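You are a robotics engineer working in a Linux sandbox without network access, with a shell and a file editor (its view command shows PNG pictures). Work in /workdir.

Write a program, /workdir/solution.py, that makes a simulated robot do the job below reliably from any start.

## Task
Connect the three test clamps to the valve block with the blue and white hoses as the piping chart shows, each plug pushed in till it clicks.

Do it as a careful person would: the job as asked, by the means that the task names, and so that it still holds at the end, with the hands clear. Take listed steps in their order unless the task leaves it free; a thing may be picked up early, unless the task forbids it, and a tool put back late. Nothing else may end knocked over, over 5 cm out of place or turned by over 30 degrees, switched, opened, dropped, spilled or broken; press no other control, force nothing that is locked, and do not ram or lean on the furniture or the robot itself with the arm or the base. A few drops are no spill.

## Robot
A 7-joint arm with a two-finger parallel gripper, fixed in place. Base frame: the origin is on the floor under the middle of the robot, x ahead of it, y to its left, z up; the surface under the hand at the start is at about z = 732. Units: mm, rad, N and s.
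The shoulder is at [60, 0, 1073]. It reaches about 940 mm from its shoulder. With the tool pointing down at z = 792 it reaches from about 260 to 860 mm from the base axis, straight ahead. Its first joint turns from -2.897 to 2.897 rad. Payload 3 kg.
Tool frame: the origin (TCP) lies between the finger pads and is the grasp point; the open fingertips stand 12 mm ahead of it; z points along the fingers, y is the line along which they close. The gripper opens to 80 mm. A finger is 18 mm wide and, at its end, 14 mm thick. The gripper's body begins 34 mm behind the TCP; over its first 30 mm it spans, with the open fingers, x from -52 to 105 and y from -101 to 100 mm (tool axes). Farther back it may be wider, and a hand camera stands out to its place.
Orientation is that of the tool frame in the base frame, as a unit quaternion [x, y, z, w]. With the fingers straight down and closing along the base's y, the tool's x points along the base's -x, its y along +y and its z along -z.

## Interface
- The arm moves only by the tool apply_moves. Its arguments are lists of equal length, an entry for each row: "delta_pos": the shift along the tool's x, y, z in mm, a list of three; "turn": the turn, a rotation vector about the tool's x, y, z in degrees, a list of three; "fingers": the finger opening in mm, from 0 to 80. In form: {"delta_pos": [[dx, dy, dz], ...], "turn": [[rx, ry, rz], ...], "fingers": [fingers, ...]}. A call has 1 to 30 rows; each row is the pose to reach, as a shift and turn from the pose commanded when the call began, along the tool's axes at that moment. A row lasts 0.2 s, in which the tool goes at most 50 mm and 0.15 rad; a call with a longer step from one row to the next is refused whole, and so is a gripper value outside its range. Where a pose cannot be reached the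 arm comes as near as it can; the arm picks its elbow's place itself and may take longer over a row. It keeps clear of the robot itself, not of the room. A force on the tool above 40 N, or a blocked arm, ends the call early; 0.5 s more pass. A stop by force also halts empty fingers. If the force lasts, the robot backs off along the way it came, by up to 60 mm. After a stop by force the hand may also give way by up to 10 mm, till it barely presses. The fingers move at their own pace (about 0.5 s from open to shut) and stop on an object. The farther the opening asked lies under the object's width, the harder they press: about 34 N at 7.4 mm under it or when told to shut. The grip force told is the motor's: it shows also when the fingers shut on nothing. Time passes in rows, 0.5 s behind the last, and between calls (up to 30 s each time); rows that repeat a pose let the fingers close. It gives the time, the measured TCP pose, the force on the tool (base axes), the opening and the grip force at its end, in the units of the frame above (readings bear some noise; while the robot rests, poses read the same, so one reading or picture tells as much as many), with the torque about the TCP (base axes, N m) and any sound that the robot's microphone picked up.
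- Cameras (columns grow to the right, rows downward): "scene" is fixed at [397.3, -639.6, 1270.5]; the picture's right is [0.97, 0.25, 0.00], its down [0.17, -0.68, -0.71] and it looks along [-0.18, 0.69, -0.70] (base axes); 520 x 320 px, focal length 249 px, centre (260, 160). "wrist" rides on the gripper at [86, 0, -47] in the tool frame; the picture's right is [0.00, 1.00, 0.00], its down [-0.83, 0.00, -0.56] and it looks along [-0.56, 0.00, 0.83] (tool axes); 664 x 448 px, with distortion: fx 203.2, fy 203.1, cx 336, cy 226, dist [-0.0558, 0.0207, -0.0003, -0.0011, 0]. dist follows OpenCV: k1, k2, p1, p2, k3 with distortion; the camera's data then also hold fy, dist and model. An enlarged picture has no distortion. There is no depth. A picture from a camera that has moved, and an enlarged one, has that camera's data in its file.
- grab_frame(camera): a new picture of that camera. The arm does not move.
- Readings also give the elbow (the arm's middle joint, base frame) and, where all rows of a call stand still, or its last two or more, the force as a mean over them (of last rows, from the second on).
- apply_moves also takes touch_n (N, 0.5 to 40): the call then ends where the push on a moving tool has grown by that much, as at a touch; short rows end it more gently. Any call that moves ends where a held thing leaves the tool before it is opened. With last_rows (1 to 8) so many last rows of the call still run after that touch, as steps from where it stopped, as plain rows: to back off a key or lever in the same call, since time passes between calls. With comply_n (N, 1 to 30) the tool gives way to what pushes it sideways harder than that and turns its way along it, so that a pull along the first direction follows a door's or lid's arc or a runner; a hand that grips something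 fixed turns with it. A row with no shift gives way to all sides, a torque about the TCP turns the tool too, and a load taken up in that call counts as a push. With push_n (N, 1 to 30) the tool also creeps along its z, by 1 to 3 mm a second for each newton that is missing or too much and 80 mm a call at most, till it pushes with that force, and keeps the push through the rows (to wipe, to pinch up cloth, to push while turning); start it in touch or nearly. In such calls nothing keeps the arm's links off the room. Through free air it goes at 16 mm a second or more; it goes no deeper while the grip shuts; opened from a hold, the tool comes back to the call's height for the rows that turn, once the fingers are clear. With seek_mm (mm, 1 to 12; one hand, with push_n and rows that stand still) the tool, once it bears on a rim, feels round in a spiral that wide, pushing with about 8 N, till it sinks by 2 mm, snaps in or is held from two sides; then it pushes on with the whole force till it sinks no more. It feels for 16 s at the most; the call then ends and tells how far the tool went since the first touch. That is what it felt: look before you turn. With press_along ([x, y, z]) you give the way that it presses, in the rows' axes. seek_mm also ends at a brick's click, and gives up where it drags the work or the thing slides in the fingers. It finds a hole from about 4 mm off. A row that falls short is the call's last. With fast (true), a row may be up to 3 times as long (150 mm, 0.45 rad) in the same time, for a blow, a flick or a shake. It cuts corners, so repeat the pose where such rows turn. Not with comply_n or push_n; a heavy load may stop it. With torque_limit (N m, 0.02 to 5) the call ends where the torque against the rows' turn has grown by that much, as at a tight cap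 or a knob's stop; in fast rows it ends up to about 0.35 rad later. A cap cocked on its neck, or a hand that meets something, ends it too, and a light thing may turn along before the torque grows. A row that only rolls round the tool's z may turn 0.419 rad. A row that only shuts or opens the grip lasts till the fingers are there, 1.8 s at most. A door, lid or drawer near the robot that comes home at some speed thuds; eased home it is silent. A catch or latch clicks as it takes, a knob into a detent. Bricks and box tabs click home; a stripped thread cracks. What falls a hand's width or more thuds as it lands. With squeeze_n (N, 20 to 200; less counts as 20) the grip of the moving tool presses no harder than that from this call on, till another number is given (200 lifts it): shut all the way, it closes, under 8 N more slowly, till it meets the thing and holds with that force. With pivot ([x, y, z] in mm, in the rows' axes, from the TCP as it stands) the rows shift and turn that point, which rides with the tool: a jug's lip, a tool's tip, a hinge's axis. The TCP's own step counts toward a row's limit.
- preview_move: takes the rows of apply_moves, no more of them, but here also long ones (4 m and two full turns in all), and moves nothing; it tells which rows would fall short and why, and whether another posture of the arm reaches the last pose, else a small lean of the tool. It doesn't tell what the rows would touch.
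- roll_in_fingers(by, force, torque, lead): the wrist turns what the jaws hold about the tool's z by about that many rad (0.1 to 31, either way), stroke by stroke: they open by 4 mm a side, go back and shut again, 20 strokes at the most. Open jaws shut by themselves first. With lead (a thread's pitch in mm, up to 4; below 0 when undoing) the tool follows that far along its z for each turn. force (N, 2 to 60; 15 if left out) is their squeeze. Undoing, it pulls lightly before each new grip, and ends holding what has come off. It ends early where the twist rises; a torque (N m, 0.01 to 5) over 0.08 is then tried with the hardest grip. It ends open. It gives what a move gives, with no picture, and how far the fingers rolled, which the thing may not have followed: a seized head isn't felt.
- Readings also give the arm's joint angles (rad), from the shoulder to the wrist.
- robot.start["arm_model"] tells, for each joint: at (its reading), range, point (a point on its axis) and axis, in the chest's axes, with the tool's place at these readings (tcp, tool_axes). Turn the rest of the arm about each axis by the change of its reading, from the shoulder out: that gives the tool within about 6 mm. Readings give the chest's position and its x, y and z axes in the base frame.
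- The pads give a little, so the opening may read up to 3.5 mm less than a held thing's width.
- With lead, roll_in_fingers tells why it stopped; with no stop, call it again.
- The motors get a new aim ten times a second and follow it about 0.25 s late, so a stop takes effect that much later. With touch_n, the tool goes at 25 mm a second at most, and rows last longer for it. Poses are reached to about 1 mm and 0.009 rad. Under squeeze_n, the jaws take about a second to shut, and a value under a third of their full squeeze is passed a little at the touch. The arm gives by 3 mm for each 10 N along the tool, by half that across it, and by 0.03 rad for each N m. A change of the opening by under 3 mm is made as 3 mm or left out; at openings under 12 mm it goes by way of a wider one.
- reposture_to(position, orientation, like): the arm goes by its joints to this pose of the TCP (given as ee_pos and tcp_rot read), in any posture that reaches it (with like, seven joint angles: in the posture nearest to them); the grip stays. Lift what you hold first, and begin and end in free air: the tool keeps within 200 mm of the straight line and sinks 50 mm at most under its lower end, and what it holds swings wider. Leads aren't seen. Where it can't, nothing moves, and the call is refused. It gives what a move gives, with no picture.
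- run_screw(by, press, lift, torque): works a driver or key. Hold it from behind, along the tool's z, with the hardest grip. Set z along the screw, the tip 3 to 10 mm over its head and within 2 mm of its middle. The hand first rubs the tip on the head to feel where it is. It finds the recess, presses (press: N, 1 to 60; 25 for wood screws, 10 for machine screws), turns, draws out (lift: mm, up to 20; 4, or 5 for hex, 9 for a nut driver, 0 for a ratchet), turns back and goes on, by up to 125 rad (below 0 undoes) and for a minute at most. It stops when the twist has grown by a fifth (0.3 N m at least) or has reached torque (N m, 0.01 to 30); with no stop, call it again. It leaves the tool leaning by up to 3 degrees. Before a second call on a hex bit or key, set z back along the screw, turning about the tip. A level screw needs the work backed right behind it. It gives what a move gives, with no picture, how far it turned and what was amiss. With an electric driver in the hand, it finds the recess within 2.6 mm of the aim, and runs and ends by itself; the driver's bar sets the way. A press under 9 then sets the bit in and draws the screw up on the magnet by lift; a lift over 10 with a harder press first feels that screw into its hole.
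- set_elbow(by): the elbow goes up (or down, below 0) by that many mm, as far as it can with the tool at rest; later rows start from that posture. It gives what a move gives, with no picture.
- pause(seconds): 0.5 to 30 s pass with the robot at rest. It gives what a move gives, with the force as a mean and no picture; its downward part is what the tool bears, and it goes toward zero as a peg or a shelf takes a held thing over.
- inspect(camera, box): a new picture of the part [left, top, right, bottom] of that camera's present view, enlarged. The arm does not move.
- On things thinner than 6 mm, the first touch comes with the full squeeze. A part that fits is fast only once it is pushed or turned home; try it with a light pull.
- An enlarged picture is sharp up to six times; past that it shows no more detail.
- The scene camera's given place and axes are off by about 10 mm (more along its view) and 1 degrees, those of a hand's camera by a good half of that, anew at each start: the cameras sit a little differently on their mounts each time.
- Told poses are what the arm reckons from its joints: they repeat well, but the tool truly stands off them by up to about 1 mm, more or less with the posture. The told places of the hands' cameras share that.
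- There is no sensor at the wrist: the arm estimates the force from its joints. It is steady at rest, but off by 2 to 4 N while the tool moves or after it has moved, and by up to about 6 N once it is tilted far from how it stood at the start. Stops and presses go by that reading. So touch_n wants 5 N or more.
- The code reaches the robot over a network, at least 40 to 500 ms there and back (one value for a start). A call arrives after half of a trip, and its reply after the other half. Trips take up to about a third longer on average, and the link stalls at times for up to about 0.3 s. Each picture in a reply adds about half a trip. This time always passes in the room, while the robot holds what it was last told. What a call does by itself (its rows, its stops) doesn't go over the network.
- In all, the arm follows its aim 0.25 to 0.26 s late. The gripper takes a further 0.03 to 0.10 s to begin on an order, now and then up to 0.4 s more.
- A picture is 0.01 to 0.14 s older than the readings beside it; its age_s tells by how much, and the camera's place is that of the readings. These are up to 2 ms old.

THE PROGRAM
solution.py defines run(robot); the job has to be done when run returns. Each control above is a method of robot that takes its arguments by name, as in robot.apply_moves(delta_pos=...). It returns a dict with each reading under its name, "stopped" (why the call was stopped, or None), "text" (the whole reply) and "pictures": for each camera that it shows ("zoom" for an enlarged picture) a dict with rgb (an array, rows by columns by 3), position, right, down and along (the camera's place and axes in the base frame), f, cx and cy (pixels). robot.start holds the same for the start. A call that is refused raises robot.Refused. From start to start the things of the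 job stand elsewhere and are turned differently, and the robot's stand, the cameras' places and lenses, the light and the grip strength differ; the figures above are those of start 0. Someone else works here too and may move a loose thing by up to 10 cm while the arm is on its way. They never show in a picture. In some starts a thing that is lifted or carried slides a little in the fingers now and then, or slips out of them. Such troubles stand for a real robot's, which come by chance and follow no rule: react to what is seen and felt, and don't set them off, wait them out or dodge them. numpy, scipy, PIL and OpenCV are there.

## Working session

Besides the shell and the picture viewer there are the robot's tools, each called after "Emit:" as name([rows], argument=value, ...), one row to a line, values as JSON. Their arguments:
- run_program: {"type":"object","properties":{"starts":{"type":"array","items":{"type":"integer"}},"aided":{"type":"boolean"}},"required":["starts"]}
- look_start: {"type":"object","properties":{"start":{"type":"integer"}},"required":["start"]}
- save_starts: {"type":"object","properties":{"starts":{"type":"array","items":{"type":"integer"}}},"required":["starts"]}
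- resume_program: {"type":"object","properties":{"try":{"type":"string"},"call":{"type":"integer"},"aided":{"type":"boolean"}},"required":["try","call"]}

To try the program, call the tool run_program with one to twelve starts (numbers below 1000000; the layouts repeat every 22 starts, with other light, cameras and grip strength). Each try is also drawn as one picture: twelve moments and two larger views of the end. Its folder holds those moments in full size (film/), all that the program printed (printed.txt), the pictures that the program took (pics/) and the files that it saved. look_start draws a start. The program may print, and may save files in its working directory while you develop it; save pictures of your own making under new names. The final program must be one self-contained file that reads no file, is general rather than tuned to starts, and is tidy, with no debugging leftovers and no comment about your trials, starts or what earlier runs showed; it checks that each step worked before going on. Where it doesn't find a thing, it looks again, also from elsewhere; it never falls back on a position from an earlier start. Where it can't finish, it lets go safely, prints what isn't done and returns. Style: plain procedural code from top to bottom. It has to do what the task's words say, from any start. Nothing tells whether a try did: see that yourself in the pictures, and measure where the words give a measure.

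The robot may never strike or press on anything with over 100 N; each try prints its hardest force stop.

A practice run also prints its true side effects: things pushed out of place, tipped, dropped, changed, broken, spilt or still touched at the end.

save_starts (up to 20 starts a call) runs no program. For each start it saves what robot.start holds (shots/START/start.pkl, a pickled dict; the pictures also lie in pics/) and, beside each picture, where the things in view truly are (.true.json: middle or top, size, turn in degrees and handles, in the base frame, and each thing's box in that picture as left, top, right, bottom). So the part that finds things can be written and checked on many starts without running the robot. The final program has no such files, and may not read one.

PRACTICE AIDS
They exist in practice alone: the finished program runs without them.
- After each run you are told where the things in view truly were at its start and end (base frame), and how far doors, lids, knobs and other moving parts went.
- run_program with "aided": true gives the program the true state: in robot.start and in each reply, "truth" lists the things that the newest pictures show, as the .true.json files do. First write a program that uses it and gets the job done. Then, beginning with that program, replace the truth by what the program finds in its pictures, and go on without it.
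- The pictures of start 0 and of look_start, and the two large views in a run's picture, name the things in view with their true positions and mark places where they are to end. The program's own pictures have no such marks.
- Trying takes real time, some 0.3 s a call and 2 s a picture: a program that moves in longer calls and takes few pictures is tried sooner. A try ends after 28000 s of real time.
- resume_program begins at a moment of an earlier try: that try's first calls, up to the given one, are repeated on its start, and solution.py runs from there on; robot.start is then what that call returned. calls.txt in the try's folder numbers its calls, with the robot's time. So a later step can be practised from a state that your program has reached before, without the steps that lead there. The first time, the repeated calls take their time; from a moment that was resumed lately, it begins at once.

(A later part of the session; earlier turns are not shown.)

```bash
cd /workdir; cat src/f_plan.py
```

```text
# ---------------------------------------------------------------- choosing ways

def swings(start, *places, end):
    """Ways from a pose by some places to another: turning round either side, with yaw and pitch early or late."""
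    path = np.array([start[:3], *places, end[:3]])
    marks = np.cumsum(np.r_[0, np.linalg.norm(np.diff(path, axis=0), axis=1) + 1])
    shares = np.union1d(marks / marks[-1], np.linspace(0, 1, 7))
    track_of_tcp = [np.interp(shares, marks / marks[-1], column) for column in path.T]
    short = wrap(end[3] - start[3])
    return [list(np.column_stack(track_of_tcp + [start[3] + np.interp(shares, turning, (0, swing)),
                                                 np.interp(shares, tilting, (start[4], end[4])), start[5] * (1 - shares)]))
            for swing in (short, short - np.copysign(360, short)) if abs(swing) < 330
            for turning in ((0, 1), (0, 1 / 2), (1 / 3, 1))
            for tilting in ((0, 1), (0, 1 / 3), (1 / 3, 2 / 3), (2 / 3, 1))]


def best_way(ways, opening, extra=0.0):
    """The way that the arm follows most easily and clear of everything, or None."""
    if not ways:
        return None
    rows, postures, miss = rehearse([[now.pose, *way] for way in ways], now.joints)
    margin = np.minimum(postures - world.arm.low, world.arm.high - postures).min(2)
    steps = np.abs(np.diff(postures, axis=1)).max(2)
    costs = extra + steps.sum(1) + 20 * ramp(steps.max(1), 0.4, 1.0) + 8 * ramp(margin[:, -1], 0.3, 0) + 4 * ramp(margin.min(1), 0.2, 0)
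    costs += 10 * ramp(np.abs(postures[..., 2]).max(1), 0.8, 1.6)
    for k in np.argsort(costs):
        if miss[k] > 0.025 or postures[k, :, 3].min() < min(0.55, now.joints[3] - 0.05):
            continue
        room = hand_room(rows[k], opening)
        if room[2:].min() > min(2.0, room[0] - 1) and room[-1] > 2 and arm_room(postures[k]).min() > 0:
            log("way", k, "of", len(ways), "cost %.1f" % costs[k], "step %.2f" % steps[k].max(), "margin %.2f" % margin[k].min(), "ends", postures[k, -1])  #DBG
            return ways[k]
    log("no way", "miss", miss.min(), [(round(hand_room(rows[k], opening).min()), round(arm_room(postures[k]).min()), postures[k, :, 3].min().round(2)) for k in np.flatnonzero(miss < 0.025)[:5]])  #DBG
    return None


def over(place, height):
    return np.r_[place[:2], world.plate[2] + height]


def in_reach(place):
    """A place to pass through, drawn in towards the robot where the arm would be stretched."""
    limit = np.interp(place[2] - world.plate[2], (150, 280, 450, 600), (800, 740, 670, 560))
    return np.r_[place[:2] * min(1.0, limit / np.linalg.norm(place[:2])), place[2]]


def ways_to(pose, height=270.0):
    """Ways that rise, swing over at a height above the table and sink to a pose."""
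    start, end = (np.r_[p[:2], max(p[2], world.plate[2] + min(height, 110.0)), p[3:]] for p in (now.pose, pose))
    tops = [p[:3] if p[2] > world.plate[2] + height - 5 else in_reach(over(p, height)) for p in (start, end)]
    return [way + [pose] for way in swings(start, *tops, end=end)]


def look_down_from(x, y, height):
    """Brings the camera over a spot of the plate's frame, or as near to that as the arm reaches, with the elbow up."""
    spot = placed(world.plate, (x, y, height))
    back = max(0.0, np.linalg.norm(spot[:2]) - 600)
    pose = viewing_pose(spot - back * heading(azimuth(spot)), world.plate[3] + 180, 22 - back / 8)
    way = best_way(ways_to(pose), now.opening)
    if way and not go(*way, rest=1):
        raise Trouble("the hand was held up on its way")
    if not way or abs(now.joints[2]) > 0.45:
        upright = np.r_[np.radians(azimuth(pose)), 0.3, 0, 1.5, 0, 1.5, np.radians(azimuth(pose) - world.plate[3])]
        note(now.robot.reposture_to(position=pose[:3].tolist(), orientation=Rotation.from_matrix(axes_of(pose)).as_quat().tolist(),
                                    like=track(upright[None], pose[:3], axes_of(pose), 12)[0][0].tolist()))
        now.pose = pose_of(now.position, now.axes)
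        log("elbow", now.reply["clock"], now.joints, now.position - pose[:3], now.reply["stopped"])  #DBG


def rise(height, *way):
    """Lifts the hand out from among the hoses. Where one has caught on it, slackens it and draws the hand from under it."""
    way, ahead = [now.pose, *way], False
    for _ in range(8):
        if way[-1][2] < world.plate[2] + height:
            way.append(np.r_[over(way[-1], height), way[-1][3:]])
        if go(*way, step=10.0, turn=4.0, touch_n=11):
            return
        taut = np.r_[note(now.robot.pause(seconds=0.5))["force"], now.reply["ft_torque"]]
        go(shifted(now.pose, 15 * unit(taut[:3])), rest=2)
        pull, twist = np.split(taut - np.r_[now.force, now.reply["ft_torque"]], 2)
        lever = 1000 * np.cross(pull, twist) / (pull @ pull)
        lever = (lever - pull * lever[2] / min(pull[2], -1.0)) * (1, 1, 0)
        back, side = heading(now.pose[3]), heading(now.pose[3] + 90)
        log("HOOKED", taut, pull, twist, lever @ back, lever @ side)  #DBG
        if np.linalg.norm(pull) < 2.5:
            way = [now.pose]
        elif pull[2] > -0.4 * np.linalg.norm(pull):
            way = [shifted(now.pose, 25 * unit(pull) + 15 * UP)]
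        elif abs(lever @ side) > max(70, lever @ back):
            way = [shifted(now.pose, -70 * unit(lever) + 10 * UP)]
        elif not ahead and (lever @ back > 50 or now.pose[4] > -5):
            way, ahead = [shifted(now.pose, -70 * back + 15 * UP)], True
        else:
            way, ahead = [np.r_[now.pose[:3] + 15 * back, now.pose[3], 5, 0], np.r_[now.pose[:3] + 45 * back + 20 * UP, now.pose[3], 15, 0]], False
    raise Trouble("the hand is caught in a hose")


def grip_pose(plug, skew=0.0):
    return np.r_[back_from_tip(plug, GRIP_BACK + abs(skew) / 20) + GRIP_ABOVE * UP, plug.yaw + skew, TILT, 0.0]


def before(pose, height):
    """The pose from which the camera sees the plug that a grip pose would take."""
    return shifted(pose, height * UP - 20 * heading(pose[3]))


def plugging_pose(port, yaw, depth, rock=0.0):
    """The pose in which the held plug stands upright, or rocked by some degrees, with its tip at a depth in a port."""
    pose = np.array([0, 0, 0, yaw, TILT - 90.0 - now.lean + rock, 0])
    pose[:3] = placed(world.plate, PORTS[port]) - depth * UP - axes_of(pose) @ now.tip
    return pose


def roomy_yaws(pose_at, opening):
    """Yaws at which the hand has room at a port, with its camera clear of finished hoses; each with a cost."""
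    sides = np.arange(160.0, 331.0, 5.0)
    poses = np.array([pose_at(world.plate[3] + side) for side in sides])
    room = hand_room(poses, opening)
    hoses = [np.linspace(PORTS[a], PORTS[b], 12) for a, b, _ in world.lines if {a, b} <= world.plugged]
    camera = seen_from(world.plate, poses[:, :3] + 85 * heading(poses[:, 3]))
    gaps = KDTree(np.vstack(hoses + [np.full((1, 3), 1e3)])[:, :2]).query(camera[:, :2])[0]
    costs = 8 * ramp(room, 8, 2) + 5 * ramp(gaps, 80, 25) + np.abs(sides - 255) / 30
    costs += 2 * ramp(hand_room(poses - (0, 0, 0, 0, 6, 0), opening), 3, -2)
    chosen = []
    for k in np.argsort(costs):
        if room[k] > 2 and all(abs(sides[k] - sides[other]) > 12 for other in chosen):
            chosen.append(k)
    log("yaws", np.array([(sides[k], room[k], costs[k]) for k in chosen]).round(1).tolist())  #DBG
    return [(world.plate[3] + sides[k], costs[k]) for k in chosen]


def tethered_ways(anchor, end):
    """Ways for a held plug whose hose hangs from a port, with a cost for how far each winds the hose round the hand."""
    port = placed(world.plate, PORTS[anchor])
    first, last = (port + min(170, np.linalg.norm(out)) * unit(out) for out in ((p[:3] - port) * (1, 1, 0) for p in (now.pose, end)))
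    ways, costs = [], []
    for places in ([first, last], *([first, port + 75 * heading(world.plate[3] + side), last] for side in (0, 180))):
        for way in swings(now.pose, *(over(place, 250.0) for place in places), end=end):
            rows = steps_along([now.pose, *way], 20.0, 20.0)
            winding = np.unwrap(wrap(azimuth(port - rows[:, :3]) - rows[:, 3] - 180), period=360)
            ways.append(way)
            costs.append(20 * ramp(np.abs(winding).max(), 95, 260) + 4 * ramp(abs(winding[-1]), 100, 160))
    return ways, np.array(costs)
```

```bash
cd /workdir; head -c 29000 src/g_job.py
```

```text
# ---------------------------------------------------------------- looking round

def begin(robot):
    now.robot, now.opening, now.heard, now.popped, now.tip, now.lean = robot, OPEN, "", False, None, 0.0
    note(robot.start)
    now.pose = pose_of(now.position, now.axes)
    lens = camera_of(robot.start["pictures"]["wrist"])
    lens.told_place, lens.told_axes = (lens.told_place - now.position) @ now.axes, now.axes.T @ lens.told_axes
    world.lens, world.mount, world.maps = lens, np.zeros(6), {}
    world.plugged, world.shunned, world.loose, world.lines = set(), [], [], []
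    learn_arm(robot.start)


def view_from(place, yaw, pitch):
    return viewing_pose(placed(world.plate, place), world.plate[3] + yaw, pitch)


def find_plate():
    for side in (25.0, 0.0, 50.0, -25.0, 75.0, -50.0):
        go(viewing_pose(440 * heading(side) + 1200 * UP, side + 180, 22), rest=1)
        world.plate = frame_from_labels(take_picture(), TABLE_GUESS, CLAMP_LABEL, CLAMP_PITCH)
        if world.plate is None:
            continue
        sightings = []
        for stand in (((30, 0, 360), 180, 50), ((-20, -90, 330), 260, 15), ((-120, 0, 330), 180, 8), ((-20, 90, 330), 100, 15)):
            go(view_from(*stand), rest=2)
            view = take_picture(placed(world.plate, corners((-90, 90), (-160, 160), (55,))))
            found = ports_in(view, 16)
            if len(found) > 3:
                sightings.append((view, found))
                misfit = adjust(sightings)
        if len(sightings) > 2 and misfit < 1.0:
            return
    raise Trouble("the test plate was not found")


def read_chart():
    for stand in (((-20, 0, 380), 180, -25), ((0, 80, 420), 180, -15), ((0, -80, 420), 180, -15)):
        go(view_from(*stand), rest=2)
        view = take_picture(placed(world.plate, np.r_[corners((120,), (-300, 300), (0,)), corners((400,), (-330, 330), (270,))]))
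        world.chart = frame_from_labels(view, world.plate[2], on_chart(*CHART_LABEL), CHART_PITCH)
        lines = None if world.chart is None else lines_on_chart(view)
        if lines:
            return lines
    raise Trouble("the chart could not be read")


def survey(side, attempt):
    """Maps the table on one side of the plate (1 is left) and finds the plugs on it with their hoses."""
    x, y = ((30, 270), (90, 330), (-30, 200))[attempt % 3]
    look_down_from(x, side * y, 480)
    view = take_picture(placed(world.plate, corners((-220, 340), (side * 50, side * 660), (0,))))
    warmth = np.log((view.rgb[..., 0] + 6.0) / (view.rgb[..., 2] + 6.0))
    world.table_warmth = np.median(warmth[(warmth > 0.2) & (warmth < 0.9)])
    maps = world.maps[side] = colour_maps(view, placed(world.plate, (60, side * 350, PLUG_RADIUS)), (820, 820), 1.0)
    plugs = [plug for plug in plugs_in(maps) if room_at(back_from_tip(plug, HEXAGON) + 20 * UP) > 15]
    for plug in plugs:
        plug.line, plug.mate = trace_hose(maps, plug, plugs)
    maps.side, maps.plugs = side, [plug for plug in plugs if len(plug.line) > 12]
    for plug in maps.plugs:
        plug.covered = first_cover(maps, plug)
    for p in maps.plugs: log("  plug", p.colour, seen_from(world.plate, p.tip), "yaw %.0f score %.1f len %d" % (wrap(p.yaw - world.plate[3]), p.score, 5 * len(p.line)), p.mate is not None, p.covered)  #DBG
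    return maps


def side_of(place):
    return 1 if seen_from(world.plate, place)[1] > 0 else -1


# ---------------------------------------------------------------- taking a plug

def clutter(maps, poses, opening, plug=None):
    """For many poses: the share of the fingertips that has something under it, plus 1 where the hand meets another plug."""
    poses = np.asarray(poses, float)
    across = np.outer((-1, 1), opening / 2 + np.array([-3, 2, 8, 14])).ravel()
    tips = np.r_[corners((-9, -4, 2, 9), across, (12,)), corners((-9,), across, (4,))]
    hand = poses[:, None, :3] + np.r_[tips, hand_points(opening)] @ axes_of(poses).swapaxes(1, 2)
    others = [back_from_tip(other, np.arange(5.0, COLLAR, 5.0)) for other in maps.plugs if other is not plug]
    gaps = KDTree(np.vstack(others + [np.zeros((1, 3))])).query(hand)[0].min(1)
    return value_at(maps, "thing", hand[:, :len(tips)]).mean(1) + ramp(gaps, 15, 9)


def failures_at(place):
    return sum(np.linalg.norm((place - spot)[:2]) < 15 for spot in world.shunned)


def choose_grip(maps, plugs):
    """The plug that is easiest to take, how askew to take it, and the way to just before it; or None."""
    rated = []
    for plug in plugs:
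        for skew in (0, -14, 14, -28, 28):
            pose, opening = grip_pose(plug, skew), OPEN + abs(skew) / 2.5
            room = hand_room([pose, shifted(pose, 25 * UP)], opening).min()
            crowd = clutter(maps, [pose], opening, plug)[0]
            log("  rate", seen_from(world.plate, plug.tip), skew, "room %.1f clutter %.2f" % (room, crowd), failures_at(plug.tip))  #DBG
            if room > 5 and crowd < 0.5 and failures_at(plug.tip) < 2:
                doubts = (plug.mate is None) + ramp(room, 15, 5) + 3 * ramp(plug.covered, 600, 0) + abs(skew) / 15
                doubts += 2 * failures_at(plug.tip)
                rated.append((10 * crowd + doubts - plug.score / 2, plug, skew))
    for _, plug, skew in sorted(rated, key=lambda entry: entry[0])[:6]:
        pose = grip_pose(plug, skew)
        way = best_way([way + [pose] for way in ways_to(before(pose, 55.0))], OPEN)
        if way:
            return plug, skew, way[:-1]
    return None


def look_closely(plug):
    """The plug as a picture from near by shows it, or None if it is not there."""
    middle = back_from_tip(plug, 28.0)
    maps = colour_maps(take_picture(middle + corners((-55, 55), (-55, 55), (0,))), middle, (130, 130), 3.0)
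    alike = [p for p in plugs_in(maps) if p.colour == plug.colour and abs(wrap(p.yaw - plug.yaw)) < 40]
    gaps = [np.linalg.norm(back_from_tip(p, 28.0) - middle) for p in alike]
    if min(gaps, default=99) > 25:
        return None
    found = alike[np.argmin(gaps)]
    log("close", found.tip - plug.tip, found.yaw - plug.yaw, found.score)  #DBG
    return fit_plug(maps, found.tip, found.yaw, ((0.6, 2.0), (0.2, 0.7)))


def take_plug(plug, skew, way):
    """Takes a plug by its barrel. The hand may push its hose and so move it, hence the repeated looks."""
    now.opening = OPEN + abs(skew) / 2.5
    world.shunned.append(plug.tip)
    if not go(*way, rest=1):
        raise Trouble("the hand met something on its way to a plug")
    for _ in range(3):
        seen, plug = plug, look_closely(plug)
        if plug is None or hand_room([grip_pose(plug, skew)], now.opening)[0] < 0:
            raise Trouble("the plug is not where it was seen")
        pose = grip_pose(plug, skew)
        if np.linalg.norm(pose[:3] - grip_pose(seen, skew)[:3]) < 5 and abs(wrap(plug.yaw - seen.yaw)) < 10:
            break
        go(before(pose, 35.0), rest=1)
    go(shifted(pose, 20 * UP))
    go(pose, step=7.0, touch_n=12)
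    if now.position[2] > pose[2] + 9:
        raise Trouble("the fingers met something beside the plug")
    slide = (grip_pose(look_closely(plug) or plug, skew)[:3] - now.position) @ heading(plug.yaw)
    log("slide %.1f" % slide)  #DBG
    if 2 < abs(slide) < 15:
        go(shifted(now.pose, slide * heading(plug.yaw)), step=5.0, rest=1)
    set_fingers(0.0)
    if now.width < 12:
        raise Trouble("the fingers did not close on a plug")
    high = now.position[2] - pose[2]
    now.tip = np.array([GRIP_BACK, 0, -GRIP_ABOVE - high]) @ PLUG_AXES
    log("took high %.1f width %.1f" % (high, now.width))  #DBG
    if not go(shifted(now.pose, 55 * UP), step=20.0):
        raise Trouble("the plug slipped out")
    if high > 4.5 or now.width > 18.5 or not plug_sits_well(False):
        raise Trouble("the plug was taken badly")


def plug_sits_well(upright):
    """Measures where the held plug's tip is and how the plug leans; tells whether it can be plugged in like that."""
    view = take_picture(now.position + (now.tip + corners((-22, 18), (-24, 24), (-22, 18))) @ now.axes.T)
    tip, clearness = tip_in(view, now.tip)
    lean = lean_in(view, tip)
    lean = 0.0 if lean is None else lean + (0 if upright else 6)
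    out, aside, nearer = PLUG_AXES @ tip
    log("held %.1f %.1f %.1f (%.1f) lean %.1f clear %.2f width %.1f" % (out, aside, nearer, PLUG_AXES[2] @ now.tip, lean, clearness, now.width))  #DBG
    if clearness < 0.4 or not -7 < out - GRIP_BACK < (9 if upright else 5) or not -18 < lean < (16 if upright else 11):
        return False
    change = nearer - (0 if upright else 5) - PLUG_AXES[2] @ now.tip
    change -= np.clip(change * (0.45 if upright else 0.6), -2.5, 2.5)    # the camera judges distance only roughly
    now.tip = np.array([out, aside, PLUG_AXES[2] @ now.tip + change]) @ PLUG_AXES
    now.lean = np.sign(lean) * max(abs(lean) - 2, 0)
    return True


def clear_spot(near, anchor):
    """A grip pose near a place, where a plug would lie on bare table with room for the hand, within its hose's reach."""
    maps = world.maps[side_of(near if anchor is None else placed(world.plate, PORTS[anchor]))]
    maps.taken = np.maximum(maps.thing, ~maps.shown)
    maps.busy = cv2.blur(maps.taken, (70, 70))
    spots = placed(world.plate, corners(np.arange(-130, 191, 10), maps.side * np.arange(260, 521, 10), (PLUG_RADIUS + GRIP_ABOVE,)))
    out = spots if anchor is None else spots - placed(world.plate, PORTS[anchor])
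    poses = np.column_stack([spots, azimuth(out), np.tile((TILT, 0), (len(spots), 1))])
    along, across, _ = corners(np.arange(-20, 46, 5), np.arange(-12, 13, 4), (0,)).T[..., None]
    beds = spots[:, None] + along * heading(poses[:, 3])[:, None] + across * heading(poses[:, 3] + 90)[:, None]
    costs = 15 * value_at(maps, "taken", beds).mean(1) + 8 * clutter(maps, poses, OPEN) + 6 * value_at(maps, "busy", spots)
    costs += np.linalg.norm(spots - near, axis=1) / 500 + 3 * ramp(hand_room(poses, OPEN), 30, 5)
    costs += 2 * np.array([failures_at(spot + GRIP_BACK * heading(yaw)) for spot, yaw in zip(spots, poses[:, 3])])
    costs += 3 * ramp(np.linalg.norm(spots[:, :2], axis=1), 760, 880)
    if anchor is None:
        costs += 3 * ramp(room_at(spots - 200 * heading(poses[:, 3])), 70, 0) + 3 * ramp(seen_from(world.plate, spots)[:, 0], 30, -60)
    else:
        costs += 8 * ramp(np.abs(np.linalg.norm(out[:, :2], axis=1) - 280), 35, 80)
    log("spot", seen_from(world.plate, spots[costs.argmin()]), costs.min())  #DBG
    return poses[costs.argmin()]


def laying_out(pose, yaw):
    """Poses that lower a hanging hose to the table along a yaw, so that it lies open, and end just over a pose."""
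    return [np.r_[in_reach(pose[:3] + height * UP - back * heading(yaw)), pose[3:]] for back, height in ((170, 360), (150, 220), (0, 20))]


def move_aside(maps, plugs, anchor, high):
    """Pinches a hose from above whose plugs cannot be taken as they lie, and sets it down where there is room, if it can."""
    poses, costs, plug_yaws = [], [], []
    for plug in plugs:
        line = np.r_[back_from_tip(plug, np.array([27.0, 32.0, 37.0])), plug.line]
        for k in [1, *range(6, len(line) - 4 if anchor is None else 7, 3)]:
            along = azimuth(line[k - 1] - line[k + 1])
            skews, backwards = np.array([0, -20, 20, -40, 40] * 2), np.repeat((0, 1), 5)
            pinches = [np.r_[over(line[k], 16.0 if k == 1 else 11.0), yaw, 0, 0] for yaw in along + skews + 180 * backwards]
            costs += list(6 * clutter(maps, pinches, WIDE, plug) + (k > 1) + k / 20 + np.abs(skews) / 30
                          + 3 * failures_at(line[k]) + 2 * backwards * (anchor is not None))
            poses, plug_yaws = poses + pinches, plug_yaws + [along] * len(pinches)
    costs += 20 * ramp(hand_room(poses, WIDE), 5, 2)
    spot = clear_spot(placed(world.plate, (40, maps.side * 350, 0)), anchor)
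    for k in np.argsort(costs)[:10]:
        pinch, lift = poses[k], (70 if anchor is None else 35) * UP
        goal = np.r_[spot[:2], pinch[2] + 4, pinch[3] + wrap(spot[3] - plug_yaws[k]), 0, 0]
        carry = [shifted(pinch, lift), shifted(goal, lift), shifted(goal, 20 * UP)]
        if high:
            carry = [np.r_[in_reach(over(pinch, 360.0)), pinch[3:]], *laying_out(goal, spot[3])]
        way = best_way([way + [pinch, *carry] for way in ways_to(shifted(pinch, 25 * UP))], WIDE)
        if way:
            break
    else:
        return False
    log("aside", seen_from(world.plate, pinch[:3]), pinch[3] - world.plate[3], costs[k], "to", seen_from(world.plate, goal[:3]), high)  #DBG
    world.shunned.append(pinch[:3])
    now.opening = WIDE
    if not go(*way[:-len(carry) - 1], rest=1):
        raise Trouble("the hand met something on its way to a hose")
    if not go(pinch, step=7.0, touch_n=7) or now.position[2] < world.plate[2] + 13.5:
        go(np.r_[now.pose[:2], now.position[2] + 1.5, now.pose[3:]])
    set_fingers(0.0)
    if now.width < 2 or not go(*carry, step=25.0, rest=1, **({} if anchor is None else {"touch_n": 16})):
        raise Trouble("the hose could not be moved aside")
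    go(goal, step=7.0, touch_n=7)
    world.laid = spot[:3] + GRIP_BACK * heading(spot[3])
    set_fingers(OPEN)
    return go(shifted(now.pose, 60 * UP))


def draw_out(anchor):
    """Shuts the fingers behind a plugged-in hose and lets it run through them, to lay its free plug on clear table."""
    port = placed(world.plate, PORTS[anchor])
    spot = clear_spot(port, anchor)
    out, ways, costs = heading(spot[3]), [], []
    for yaw, cost in roomy_yaws(lambda yaw: np.r_[port + 36 * UP + 19 * heading(yaw + 180), yaw, -46, 0], WIDE):
        astride = np.r_[port + 36 * UP, yaw, -46, 0]
        approaches = ways_to(shifted(astride, -75 * axes_of(astride)[:, 2]))
        for swing, level in product(wrap(spot[3] + 180 - yaw) * np.array([1, 0.7]), (1, 3)):
            run = [np.r_[over(port + reach * out, height), yaw + share * swing, -46 * (1 - share) ** level, 0]
                   for reach, height, share in ((25, 160, 0), (110, 205, 0.3), (210, 190, 0.7), (315, 110, 1))]
            run.append(np.r_[over(spot[:3] - 35 * out, 22), run[-1][3:]])
            ways += [way + [astride, shifted(astride, 19 * heading(yaw + 180)), *run] for way in approaches]
            costs += [cost + abs(wrap(spot[3] + 180 - yaw - swing)) / 15] * len(approaches)
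    way = best_way(ways, WIDE, np.array(costs))
    world.shunned.append(spot[:3] + GRIP_BACK * out)
    if not way:
        raise Trouble("there is no way to the hose in port " + anchor)
    log("drawout", way[-7][3] - world.plate[3])  #DBG
    now.opening = WIDE
    if not (go(*way[:-7], rest=1) and go(*way[-7:-5], step=10.0, touch_n=12) and set_fingers(0.0)):
        raise Trouble("the hand was held up on its way to the hose in port " + anchor)
    take_picture()  #DBG
    if not go(*way[-5:], step=10.0, turn=4.0, touch_n=17) and now.position[2] > world.plate[2] + 50:
        raise Trouble("the hose in port " + anchor + " did not run freely")
    take_picture()  #DBG
    world.laid = world.shunned.pop()
    set_fingers(WIDE)
    rise(110.0)


def free_end(maps, colour, anchor):
    """The free plug of the hose that hangs from the anchor port, in a list, or nothing where that is in doubt."""
    def doubt(plug):
        lay_there = any(np.linalg.norm(plug.tip - old.tip) < 25 and abs(wrap(plug.yaw - old.yaw)) < 35 for old in world.loose)
        paired = plug.mate is not None and plug.mate.mate is plug
        return 2 * lay_there + 1.5 * paired + min(np.linalg.norm((plug.tip - world.laid)[:2]) / 100, 1.2)

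    port = placed(world.plate, PORTS[anchor])
    plugs = sorted((p for p in maps.plugs if p.colour == colour and np.linalg.norm(p.tip - port) < HOSE_LENGTH + COLLAR), key=doubt)
    doubts = [doubt(plug) for plug in plugs] + [9, 9]
    log("doubts", np.array(doubts[:-2]))  #DBG
    return plugs[:1] if doubts[0] < min(2, doubts[1] - 0.6) else []


def take_free_end(colour, anchor):
    for attempt in range(4):
        maps = survey(side_of(placed(world.plate, PORTS[anchor])), attempt)
        plugs = free_end(maps, colour, anchor)
        if plugs:
            world.loose = [plug for plug in maps.plugs if plug is not plugs[0]]
            grip = choose_grip(maps, plugs)
            if grip:
                return take_plug(*grip)
            if attempt != 2 and move_aside(maps, plugs, anchor, False):
                continue
        if plugs or attempt % 2:
            draw_out(anchor)
    raise Trouble("the free plug of the hose in port " + anchor + " cannot be taken")


def take_loose_hose(colour, side):
    """Takes up a hose by a plug, looked for on the given side first and if possible from under no other hose."""
    for attempt in range(4):
        for source in (side, -side):
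            maps = survey(source, attempt)
            plugs = [plug for plug in maps.plugs if plug.colour == colour and (plug.covered > 140 or attempt > 1)]
            grip = choose_grip(maps, plugs)
            if grip:
                world.loose = [plug for plug in world.maps[side].plugs if plug is not grip[0] and plug is not grip[0].mate]
                return take_plug(*grip)
            if plugs and move_aside(maps, plugs, None, attempt > 0):
                break
    raise Trouble("no " + colour + " hose was found that can be taken")


def let_go(anchor):
    """Sets down a plug that is still in the fingers, and lifts the open hand clear."""
    note(now.robot.pause(seconds=0.5))
    if now.tip is not None and now.width > 3:
        if now.pose[4] < 30 or now.pose[2] > world.plate[2] + 90:
            rise(200.0)
            pose = clear_spot(now.position, anchor)
            if anchor is None:
                down = laying_out(pose, pose[3])
                way, care = best_way([way + down[1:] for way in ways_to(down[0], 360.0)], now.width), {}
            else:
                ways, windings = tethered_ways(anchor, shifted(pose, 40 * UP))
                way, care = best_way(ways, now.width, windings), {"touch_n": 19}
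            if way:
                go(*way, step=25.0, **care)
        if now.pose[4] > 30 and room_at(over(now.position, 20.0)) > 20:
            go(np.r_[over(now.pose, PLUG_RADIUS + GRIP_ABOVE + 2), now.pose[3:]], step=7.0, touch_n=8)
        world.laid = now.position + now.axes @ now.tip
    now.tip = None
    set_fingers(max(OPEN, now.opening))
    rise(90.0 if room_at(over(now.position, 30.0)) > 60 else 265.0, shifted(now.pose, -25 * now.axes[:, 2]))


# ---------------------------------------------------------------- carrying and plugging in

def trailing_headings(port):
    """Ways in which a hose may be trailed from a port, each with a cost for how badly its free plug would then lie."""
    side = side_of(placed(world.plate, PORTS[port]))
    angles = world.plate[3] + (np.arange(65.0, 116.0, 5.0) if side > 0 else np.arange(-105.0, -44.0, 5.0))
    others = np.vstack([np.r_[plug.line, [plug.tip]] for plug in world.loose] + [np.zeros((1, 3))])
    start = over(placed(world.plate, PORTS[port]), PLUG_RADIUS)
    costs = []
    for angle in angles:
        plugs = [SimpleNamespace(tip=start + reach * heading(angle), yaw=angle + side * bend) for reach in (275, 305) for bend in (0, 30)]
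        gaps = [np.linalg.norm(others - back_from_tip(plug, GRIP_BACK), axis=1).min() for plug in plugs]
        rooms = hand_room([grip_pose(plug) for plug in plugs], OPEN)
        near_edge = ramp(seen_from(world.plate, plugs[-1].tip)[0], -100, -180)
        costs.append(np.mean(ramp(np.array(gaps), 55, 15) + 1.5 * ramp(rooms, 25, 0)) + near_edge + abs(angle - angles.mean()) / 150)
    return angles, 3 * np.array(costs)


def carry_first(port):
    """Lifts a hose by the held plug, lays its other end on the table and brings the plug high over a port."""
    trails, trail_costs = trailing_headings(port)
    ways, costs = [], []
    for yaw, cost in roomy_yaws(lambda yaw: plugging_pose(port, yaw, NOSE + 1), OPEN):
        goal = plugging_pose(port, yaw, NOSE)
        totals = cost + trail_costs + 4 * ramp(np.abs(wrap(yaw - trails)), 90, 20)
        laying = [np.r_[in_reach(over(goal[:3] + out * heading(trails[totals.argmin()]), height)), goal[3:]]
                  for out, height in ((280, 420), (280, 330), (130, 240), (0, 200))]
        places = [in_reach(over(now.pose, 420.0))]
        if side_of(now.position) != side_of(laying[0][:3]):
            places.append(in_reach(placed(world.plate, (-30, 0, 590))))
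        found = [way + laying[1:] + [goal] for way in swings(now.pose, *places, end=laying[0])]
        ways, costs = ways + found, costs + [totals.min()] * len(found)
    way = best_way(ways, now.width, np.array(costs))
    if not way:
        raise Trouble("there is no way to port " + port)
    world.laid = way[-4][:3]
    log("first", way[-1][3] - world.plate[3], "trail", azimuth(way[-4][:3] - way[-1][:3]) - world.plate[3])  #DBG
    if not (go(*way[:-4], step=35.0, rest=2) and go(*way[-4:-1], step=25.0)):
        raise Trouble("the plug was held up or lost on its way")


def carry_second(port, anchor):
    """Brings the held plug high over a port while its hose hangs from the anchor port."""
    ways, costs = [], []
    for yaw, cost in roomy_yaws(lambda yaw: plugging_pose(port, yaw, NOSE + 1), OPEN):
        goal = plugging_pose(port, yaw, NOSE)
        found, windings = tethered_ways(anchor, np.r_[over(goal, 235.0), goal[3:]])
        ways, costs = ways + [way + [goal] for way in found], np.r_[costs, cost + windings]
    way = best_way(ways, now.width, costs)
    if not way:
        raise Trouble("there is no way to port " + port)
    log("second", way[-1][3] - world.plate[3], "extra %.1f" % costs[[w is way for w in ways].index(True)])  #DBG
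    if not go(*way[:-1], step=30.0, touch_n=19):
        raise Trouble("the plug was held up or lost on its way")


def depth_in(port):
    return (placed(world.plate, PORTS[port]) - now.position - now.axes @ now.tip)[2]


def feel_for_hole(reach):
    reply = note(now.robot.apply_moves(delta_pos=[[0, 0, 0]] * 2, turn=[[0, 0, 0]] * 2, fingers=[0.0] * 2,
                                       push_n=12, press_along=(-UP @ now.axes).tolist(), seek_mm=reach))
    log("seek", reply["clock"], now.position - now.pose[:3], now.force, reply["text"].replace("\n", " | ").split("z of")[-1][:330])  #DBG
    now.pose = pose_of(now.position, now.axes)


def tilt_to_spare(port, yaw):
    """By how many degrees the hand may sink backwards while the plug goes in."""
    tilts = np.arange(0, 12.5, 0.5)
    room = hand_room([plugging_pose(port, yaw, NOSE + 2, now.lean - tilt) for tilt in tilts], 15.0)
    return 0.5 * np.count_nonzero(np.minimum.accumulate(room)[1:] > 1)


def way_down(port, yaw, back):
    """Poses that lower the held plug some way behind a port and then bring it forward, under hoses that arch over it."""
    hover = plugging_pose(port, yaw, -6.0)
    for above in (8, 20, 35, 50, 70):
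        low = shifted(hover, back * heading(yaw) + above * UP)
        way = [np.r_[low[:2], max(now.pose[2], low[2]), low[3:]], low, hover]
        if hand_room(steps_along(way, 10.0), 15.0).min() > 1:
            break
    return way


def push_home(port, yaw, free):
    """Pushes the plug on till it clicks, rocking it and easing it sideways to where nothing binds it."""
    offset, aim = (now.position - plugging_pose(port, yaw, 0.0)[:3]) * (1, 1, 0), 15.5
    lowest = now.lean - tilt_to_spare(port, yaw)
    for rock in (0, 0, 4, 4, 7):
        for angle in (0, rock, max(-rock, lowest), 0) if rock else (0,):
            if not go(shifted(plugging_pose(port, yaw, aim, angle), offset), step=4.0, turn=2.0, rest=2 * (angle == 0)):
                return
            if clicked():
                log("depth %.1f" % depth_in(port), (now.force - free).round(), "at rock", angle, now.heard)  #DBG
                go(shifted(plugging_pose(port, yaw, depth_in(port) + 5.0, angle), offset))
                return
        push = now.force - free
        log("depth %.1f" % depth_in(port), push.round(), "rock", rock, "torque", np.array(now.reply["ft_torque"]) @ heading(yaw + 90))  #DBG
        if depth_in(port) > 13.5:
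            return
        offset[:2] += np.clip(push[:2] / 3.5, -2, 2)
        aim += np.clip((25 - push[2]) / 2.5, -1.5, 3.0)


def clicked():
    return "snap" in now.heard or "click" in now.heard


def plug_in(port):
    yaw = now.pose[3]
    for back, reach in ((0.0, 3.5), (55.0, 5.0), (85.0, 6.0)):
        if not plug_sits_well(True):
            rise(290.0)
            if not plug_sits_well(True):
                raise Trouble("the plug does not sit well in the fingers")
        if now.lean > tilt_to_spare(port, yaw) + 3:
            raise Trouble("the plug has shifted in the fingers")
        now.lean, now.heard = min(now.lean, tilt_to_spare(port, yaw)), ""
        if not go(*way_down(port, yaw, back), step=20.0, rest=2):
            raise Trouble("the plug was held up or lost over port " + port)
        free = now.force
        go(plugging_pose(port, yaw, 8.0), step=4.0, touch_n=7)
        if depth_in(port) < -1.5:    # other hoses bear up the hand
            free = now.force
            go(plugging_pose(port, yaw, 8.0), step=4.0, touch_n=8)
        log("depth %.1f" % depth_in(port))  #DBG
        if -5.0 < depth_in(port) < 2.5:
            feel_for_hole(reach)
            log("depth %.1f" % depth_in(port), "moved", (now.position - plugging_pose(port, yaw, 7.0)[:3]) @ np.c_[heading(yaw), heading(yaw + 90)])  #DBG
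        if 2.5 <= depth_in(port) < 12.0:
            push_home(port, yaw, free)
        go(np.r_[now.position, now.pose[3:]])
        if clicked():
            break
        if now.width < 8:
            raise Trouble("the plug slipped out over port " + port)
        rise(170.0)
    else:
        raise Trouble("the plug did not click into port " + port)
    world.plugged.add(port)
    now.tip, world.shunned = None, []
    set_fingers(OPEN)
    rise(265.0, shifted(now.pose, -75 * now.axes[:, 2]))


# ---------------------------------------------------------------- the job

def fit_next_plug(valve, clamp, colour):
    """Fits one plug of a line's hose: the outer one first, as its hose then reaches out to bare table."""
    first, second = sorted((valve, clamp), key=lambda port: (port not in world.plugged, -abs(PORTS[port][1])))
    anchor = first if first in world.plugged else None
    log("=====", first, second, colour, anchor)  #DBG
    try:
        if anchor is None:
            take_loose_hose(colour, side_of(placed(world.plate, PORTS[first])))
            carry_first(first)
            plug_in(first)
        else:
            take_free_end(colour, anchor)
            carry_second(second, anchor)
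            plug_in(second)
    except (Trouble, now.robot.Refused) as trouble:
        print(f"{valve} to {clamp}: {trouble}; trying again")
        log("TROUBLE", trouble)  #DBG
        let_go(anchor)


def check_ports():
    """Looks at the ports from above and strikes off those whose plug has come out."""
    now.popped = False
    for x, y in ((0, 90), (-40, 0), (0, -90)):
        look_down_from(x, y, 400)
        view = take_picture(placed(world.plate, corners((-100, 100), (-170, 170), (55,))))
        world.plugged -= {port for port in world.plugged if shows_hole(view, port)}
    log("check", sorted(set(PORTS) - world.plugged))  #DBG


def lines_left():
    return [line for line in world.lines if not set(line[:2]) <= world.plugged]


def run(robot):
    begin(robot)
    try:
        find_plate()
        world.lines = read_chart()
    except (Trouble, robot.Refused) as trouble:
        print("No hose is connected:", trouble)
        return
    for _ in range(40):
        try:
            if now.popped or not lines_left():
                check_ports()
            if not lines_left():
                print("All six hoses are connected.")
                return
            fit_next_plug(*lines_left()[0])
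        except (Trouble, robot.Refused) as trouble:
            print(trouble)
            log("TROUBLE2", trouble)  #DBG
    set_fingers(WIDE)
    go(np.r_[over(now.pose, 300.0), now.pose[3:]], step=10.0, touch_n=15)
    print("Not connected:", ", ".join(f"{valve} to {clamp}" for valve, clamp, _ in lines_left()) or "none, but the last check failed")
```

```bash
cd /workdir; tail -c +29001 src/g_job.py
```

```text
(no output)
```

```bash
cd /workdir; cat src/e_arm.py; cat dev/t17.py; cat dev/fake.py; cat dev/dbg.py
```

```text
# ---------------------------------------------------------------- the arm and what it must keep clear of

def learn_arm(start):
    model, chest = start["arm_model"], np.array(start["chest position"])
    axes = unit(model["axis"])
    world.arm = SimpleNamespace(
        at=np.array(model["at"]), low=np.array(model["range"])[:, 0], high=np.array(model["range"])[:, 1],
        points=np.array(model["point"]) + chest, axes=axes, cross=np.array([np.cross(np.eye(3), a) for a in axes]),
        tcp=np.array(model["tcp"]) + chest, tool=Rotation.from_matrix(np.array(model["tool_axes"]).T).as_matrix())


def forward(joints):
    """For many postures: the tool's place and axes, and each joint's place and axis."""
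    arm = world.arm
    turn, shift = np.tile(np.eye(3), (len(joints), 1, 1)), np.zeros((len(joints), 3))
    points, axes = [], []
    for j in range(7):
        points.append(turn @ arm.points[j] + shift)
        axes.append(turn @ arm.axes[j])
        angle = (joints[:, j] - arm.at[j])[:, None, None]
        turn = turn @ (np.eye(3) + np.sin(angle) * arm.cross[j] + (1 - np.cos(angle)) * (arm.cross[j] @ arm.cross[j]))
        shift = points[-1] - turn @ arm.points[j]
    return turn @ arm.tcp + shift, turn @ arm.tool, np.stack(points, 1), np.stack(axes, 1)


def track(joints, position, axes, rounds):
    """Follows tool poses by the least joint motion, as the robot does. Also gives the miss, in radians or 300 mm."""
    for _ in range(rounds):
        tcp, tool, points, joint_axes = forward(joints)
        miss = np.c_[(position - tcp) / 300, Rotation.from_matrix(axes @ tool.swapaxes(1, 2)).as_rotvec()]
        slope = np.concatenate([np.cross(joint_axes, tcp[:, None] - points) / 300, joint_axes], 2)
        change = (slope @ np.linalg.solve(slope.swapaxes(1, 2) @ slope + 1e-3 * np.eye(6), miss[..., None]))[..., 0]
        change *= np.minimum(1, 0.4 / np.abs(change).max(1, keepdims=True).clip(1e-9))
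        joints = np.clip(joints + change, world.arm.low, world.arm.high)
    return joints, np.linalg.norm(miss, axis=1)


def hand_points(opening):
    """Points on the outside of the hand, in the tool's axes."""
    across = np.linspace(-101, 101, 15)
    return np.vstack([
        corners((-20, 0, 20), across, (-35,)), corners((-30, 30), across, (-60, -100)),
        corners((-52, -38), (-16, 0, 16), (-47, -65, -82)),
        [(x, y, z) for x, z in ((97, -51), (111, -71), (78, -66), (55, -80)) for y in (-13, 0, 13)],
        corners((-9, 9), np.outer((-1, 1), opening / 2 + np.array([0, 14])).ravel(), (12, -6)),
        corners((-10, 10), (-opening / 2 - 24, opening / 2 + 24), (-28,))])


def plate_boxes():
    boxes = [((-165, -187, 0), (112, 187, 10)), ((39, -154, 0), (100, 154, 40)), ((87, -140, 0), (101, 140, 53))]
    boxes += [((-156, y - 44, 0), (-45, y + 44, 51)) for y in (-CLAMP_PITCH, 0, CLAMP_PITCH)]
    boxes += [(port * (1, 1, 0) - (9, 9, 0), port + (9, 9, 33 * (name in world.plugged))) for name, port in PORTS.items()]
    return np.array(boxes, float)


def room_at(points):
    """How far points are from the test plate and from the chart."""
    boxes, local = plate_boxes().astype(np.float32), seen_from(world.plate, points).astype(np.float32)
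    room = np.full(local.shape[:-1], np.inf, np.float32)
    for low, high in boxes:
        beyond = np.maximum(low - local, local - high)
        room = np.minimum(room, np.linalg.norm(np.maximum(beyond, 0), axis=-1) + np.minimum(beyond.max(-1), 0))
    x, y, z = np.moveaxis(seen_from(world.chart, points), -1, 0)
    over_face, top = z * np.cos(CHART_SLOPE) - x * np.sin(CHART_SLOPE), on_chart(CHART_SIZE[0], 0.0)
    return np.minimum(room, np.max([over_face, np.abs(y) - CHART_SIZE[1] / 2, z - top[2], x - top[0] - 60], 0) - 5)


def hand_room(poses, opening):
    """For many poses: how far the hand and the wrist's lower end stay from the test plate and the chart."""
    poses = np.asarray(poses, float)
    axes = axes_of(poses).swapaxes(1, 2)
    hand = poses[:, None, :3] + hand_points(opening) @ axes
    wrist = poses[:, None, :3] + corners((0,), (0,), (-135, -165, -195, -225)) @ axes
    return np.minimum(room_at(hand).min(1), room_at(wrist).min(1) - 50)


def arm_room(joints):
    points = forward(joints)[2]
    links = points[:, None, 4] + np.linspace(0, 1, 6)[:, None] * (points[:, 3] - points[:, 4])[:, None]
    return np.minimum(room_at(links), links[..., 2] - world.plate[2]).min(1) - 70


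def rehearse(ways, joints):
    """Plays ways through on the arm model: the postures along each, and its worst miss."""
    rows = [steps_along(way, 45.0, 9.0) for way in ways]
    length = max(len(r) for r in rows)
    rows = np.array([np.r_[r, np.repeat(r[-1:], length - len(r), 0)] for r in rows])
    axes, postures, worst = axes_of(rows), [np.broadcast_to(joints, (len(ways), 7))], 0
    for k in range(length):
        posture, miss = track(postures[-1], rows[:, k, :3], axes[:, k], 3)
        postures.append(posture)
        worst = np.maximum(worst, miss)
    return rows, np.stack(postures, 1), worst
exec(open('dev/fake.py').read())
_l=g['log']; g['log']=lambda *a: None if a[0] in('yaws','  plug','  rate') else _l(*a)
resurvey('027_start8',76,-1); timed(draw_out,'Z IN')
state('027_start5',76); timed(carry_first,'Z OUT')
state('027_start5',29); timed(carry_first,'X OUT')
state('027_start5',65); timed(carry_first,'X IN')
state('027_start0',61); timed(carry_second,'2A','X OUT')
state('027_start0',76); timed(carry_second,'2B','X IN')
state('027_start0',18); timed(carry_second,'Y OUT','1A')
state('027_start0',85); timed(carry_second,'3A','Z OUT')
state('027_start5',39); timed(carry_second,'2A','X OUT')
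state('027_start5',72); timed(carry_second,'2B','X IN')
resurvey('027_start5',47,1); timed(draw_out,'X IN')
resurvey('027_start5',22,1); timed(draw_out,'1B')
import sys,time; sys.path.insert(0,'dev'); from off import *
g=load(); globals().update(g)
class Stop(Exception): pass
def fake_send(rows,**o):
    q=now.joints[None]
    for r in np.asarray(rows,float): q,_=track(q,r[:3],axes_of(r),4)
    now.joints=q[0]; now.pose=np.array(rows[-1],float); now.position=now.pose[:3].copy(); now.axes=axes_of(now.pose); return True
g['send']=fake_send
def state(run,n):
    v=view_of(g,f'runs/{run}/v{n:03d}.pkl'); now.tip,now.opening=pickle.load(open(f'runs/{run}/n{n:03d}.pkl','rb')); now.lean=0; now.width=14.4; now.heard=''
    if not hasattr(world,'maps'): world.maps={}
    g['take_picture']=lambda *a:v; return v
def resurvey(run,n,side):
    state(run,n); l=g['look_down_from']; g['look_down_from']=lambda *a:None; m=survey(side,0); g['look_down_from']=l; return m
def timed(f,*a):
    t=time.time()
    try: f(*a)
    except Trouble as e: print('TROUBLE',e)
    print('   -- %s %.1f s'%(f.__name__,time.time()-t))
import pickle, builtins, time, copy
np.set_printoptions(precision=2, suppress=True, linewidth=250)
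_log = open('log.txt', 'w') if globals().get('OFFLINE') is None else None
_n = [0]
def log(*a):
    if _log: builtins.print(*a, file=_log, flush=True)
    elif globals().get('VERBOSE'): builtins.print(*a)
def keep(view):
    _n[0] += 1
    if _log:
        pickle.dump((vars(view), {k: v for k, v in vars(world).items() if k not in ('lens','maps')}, now.pose, now.position, now.axes, now.joints), open('v%03d.pkl' % _n[0], 'wb'))
        pickle.dump((now.tip, now.opening), open('n%03d.pkl' % _n[0], 'wb'))
        log('picture', _n[0])
    return view
```

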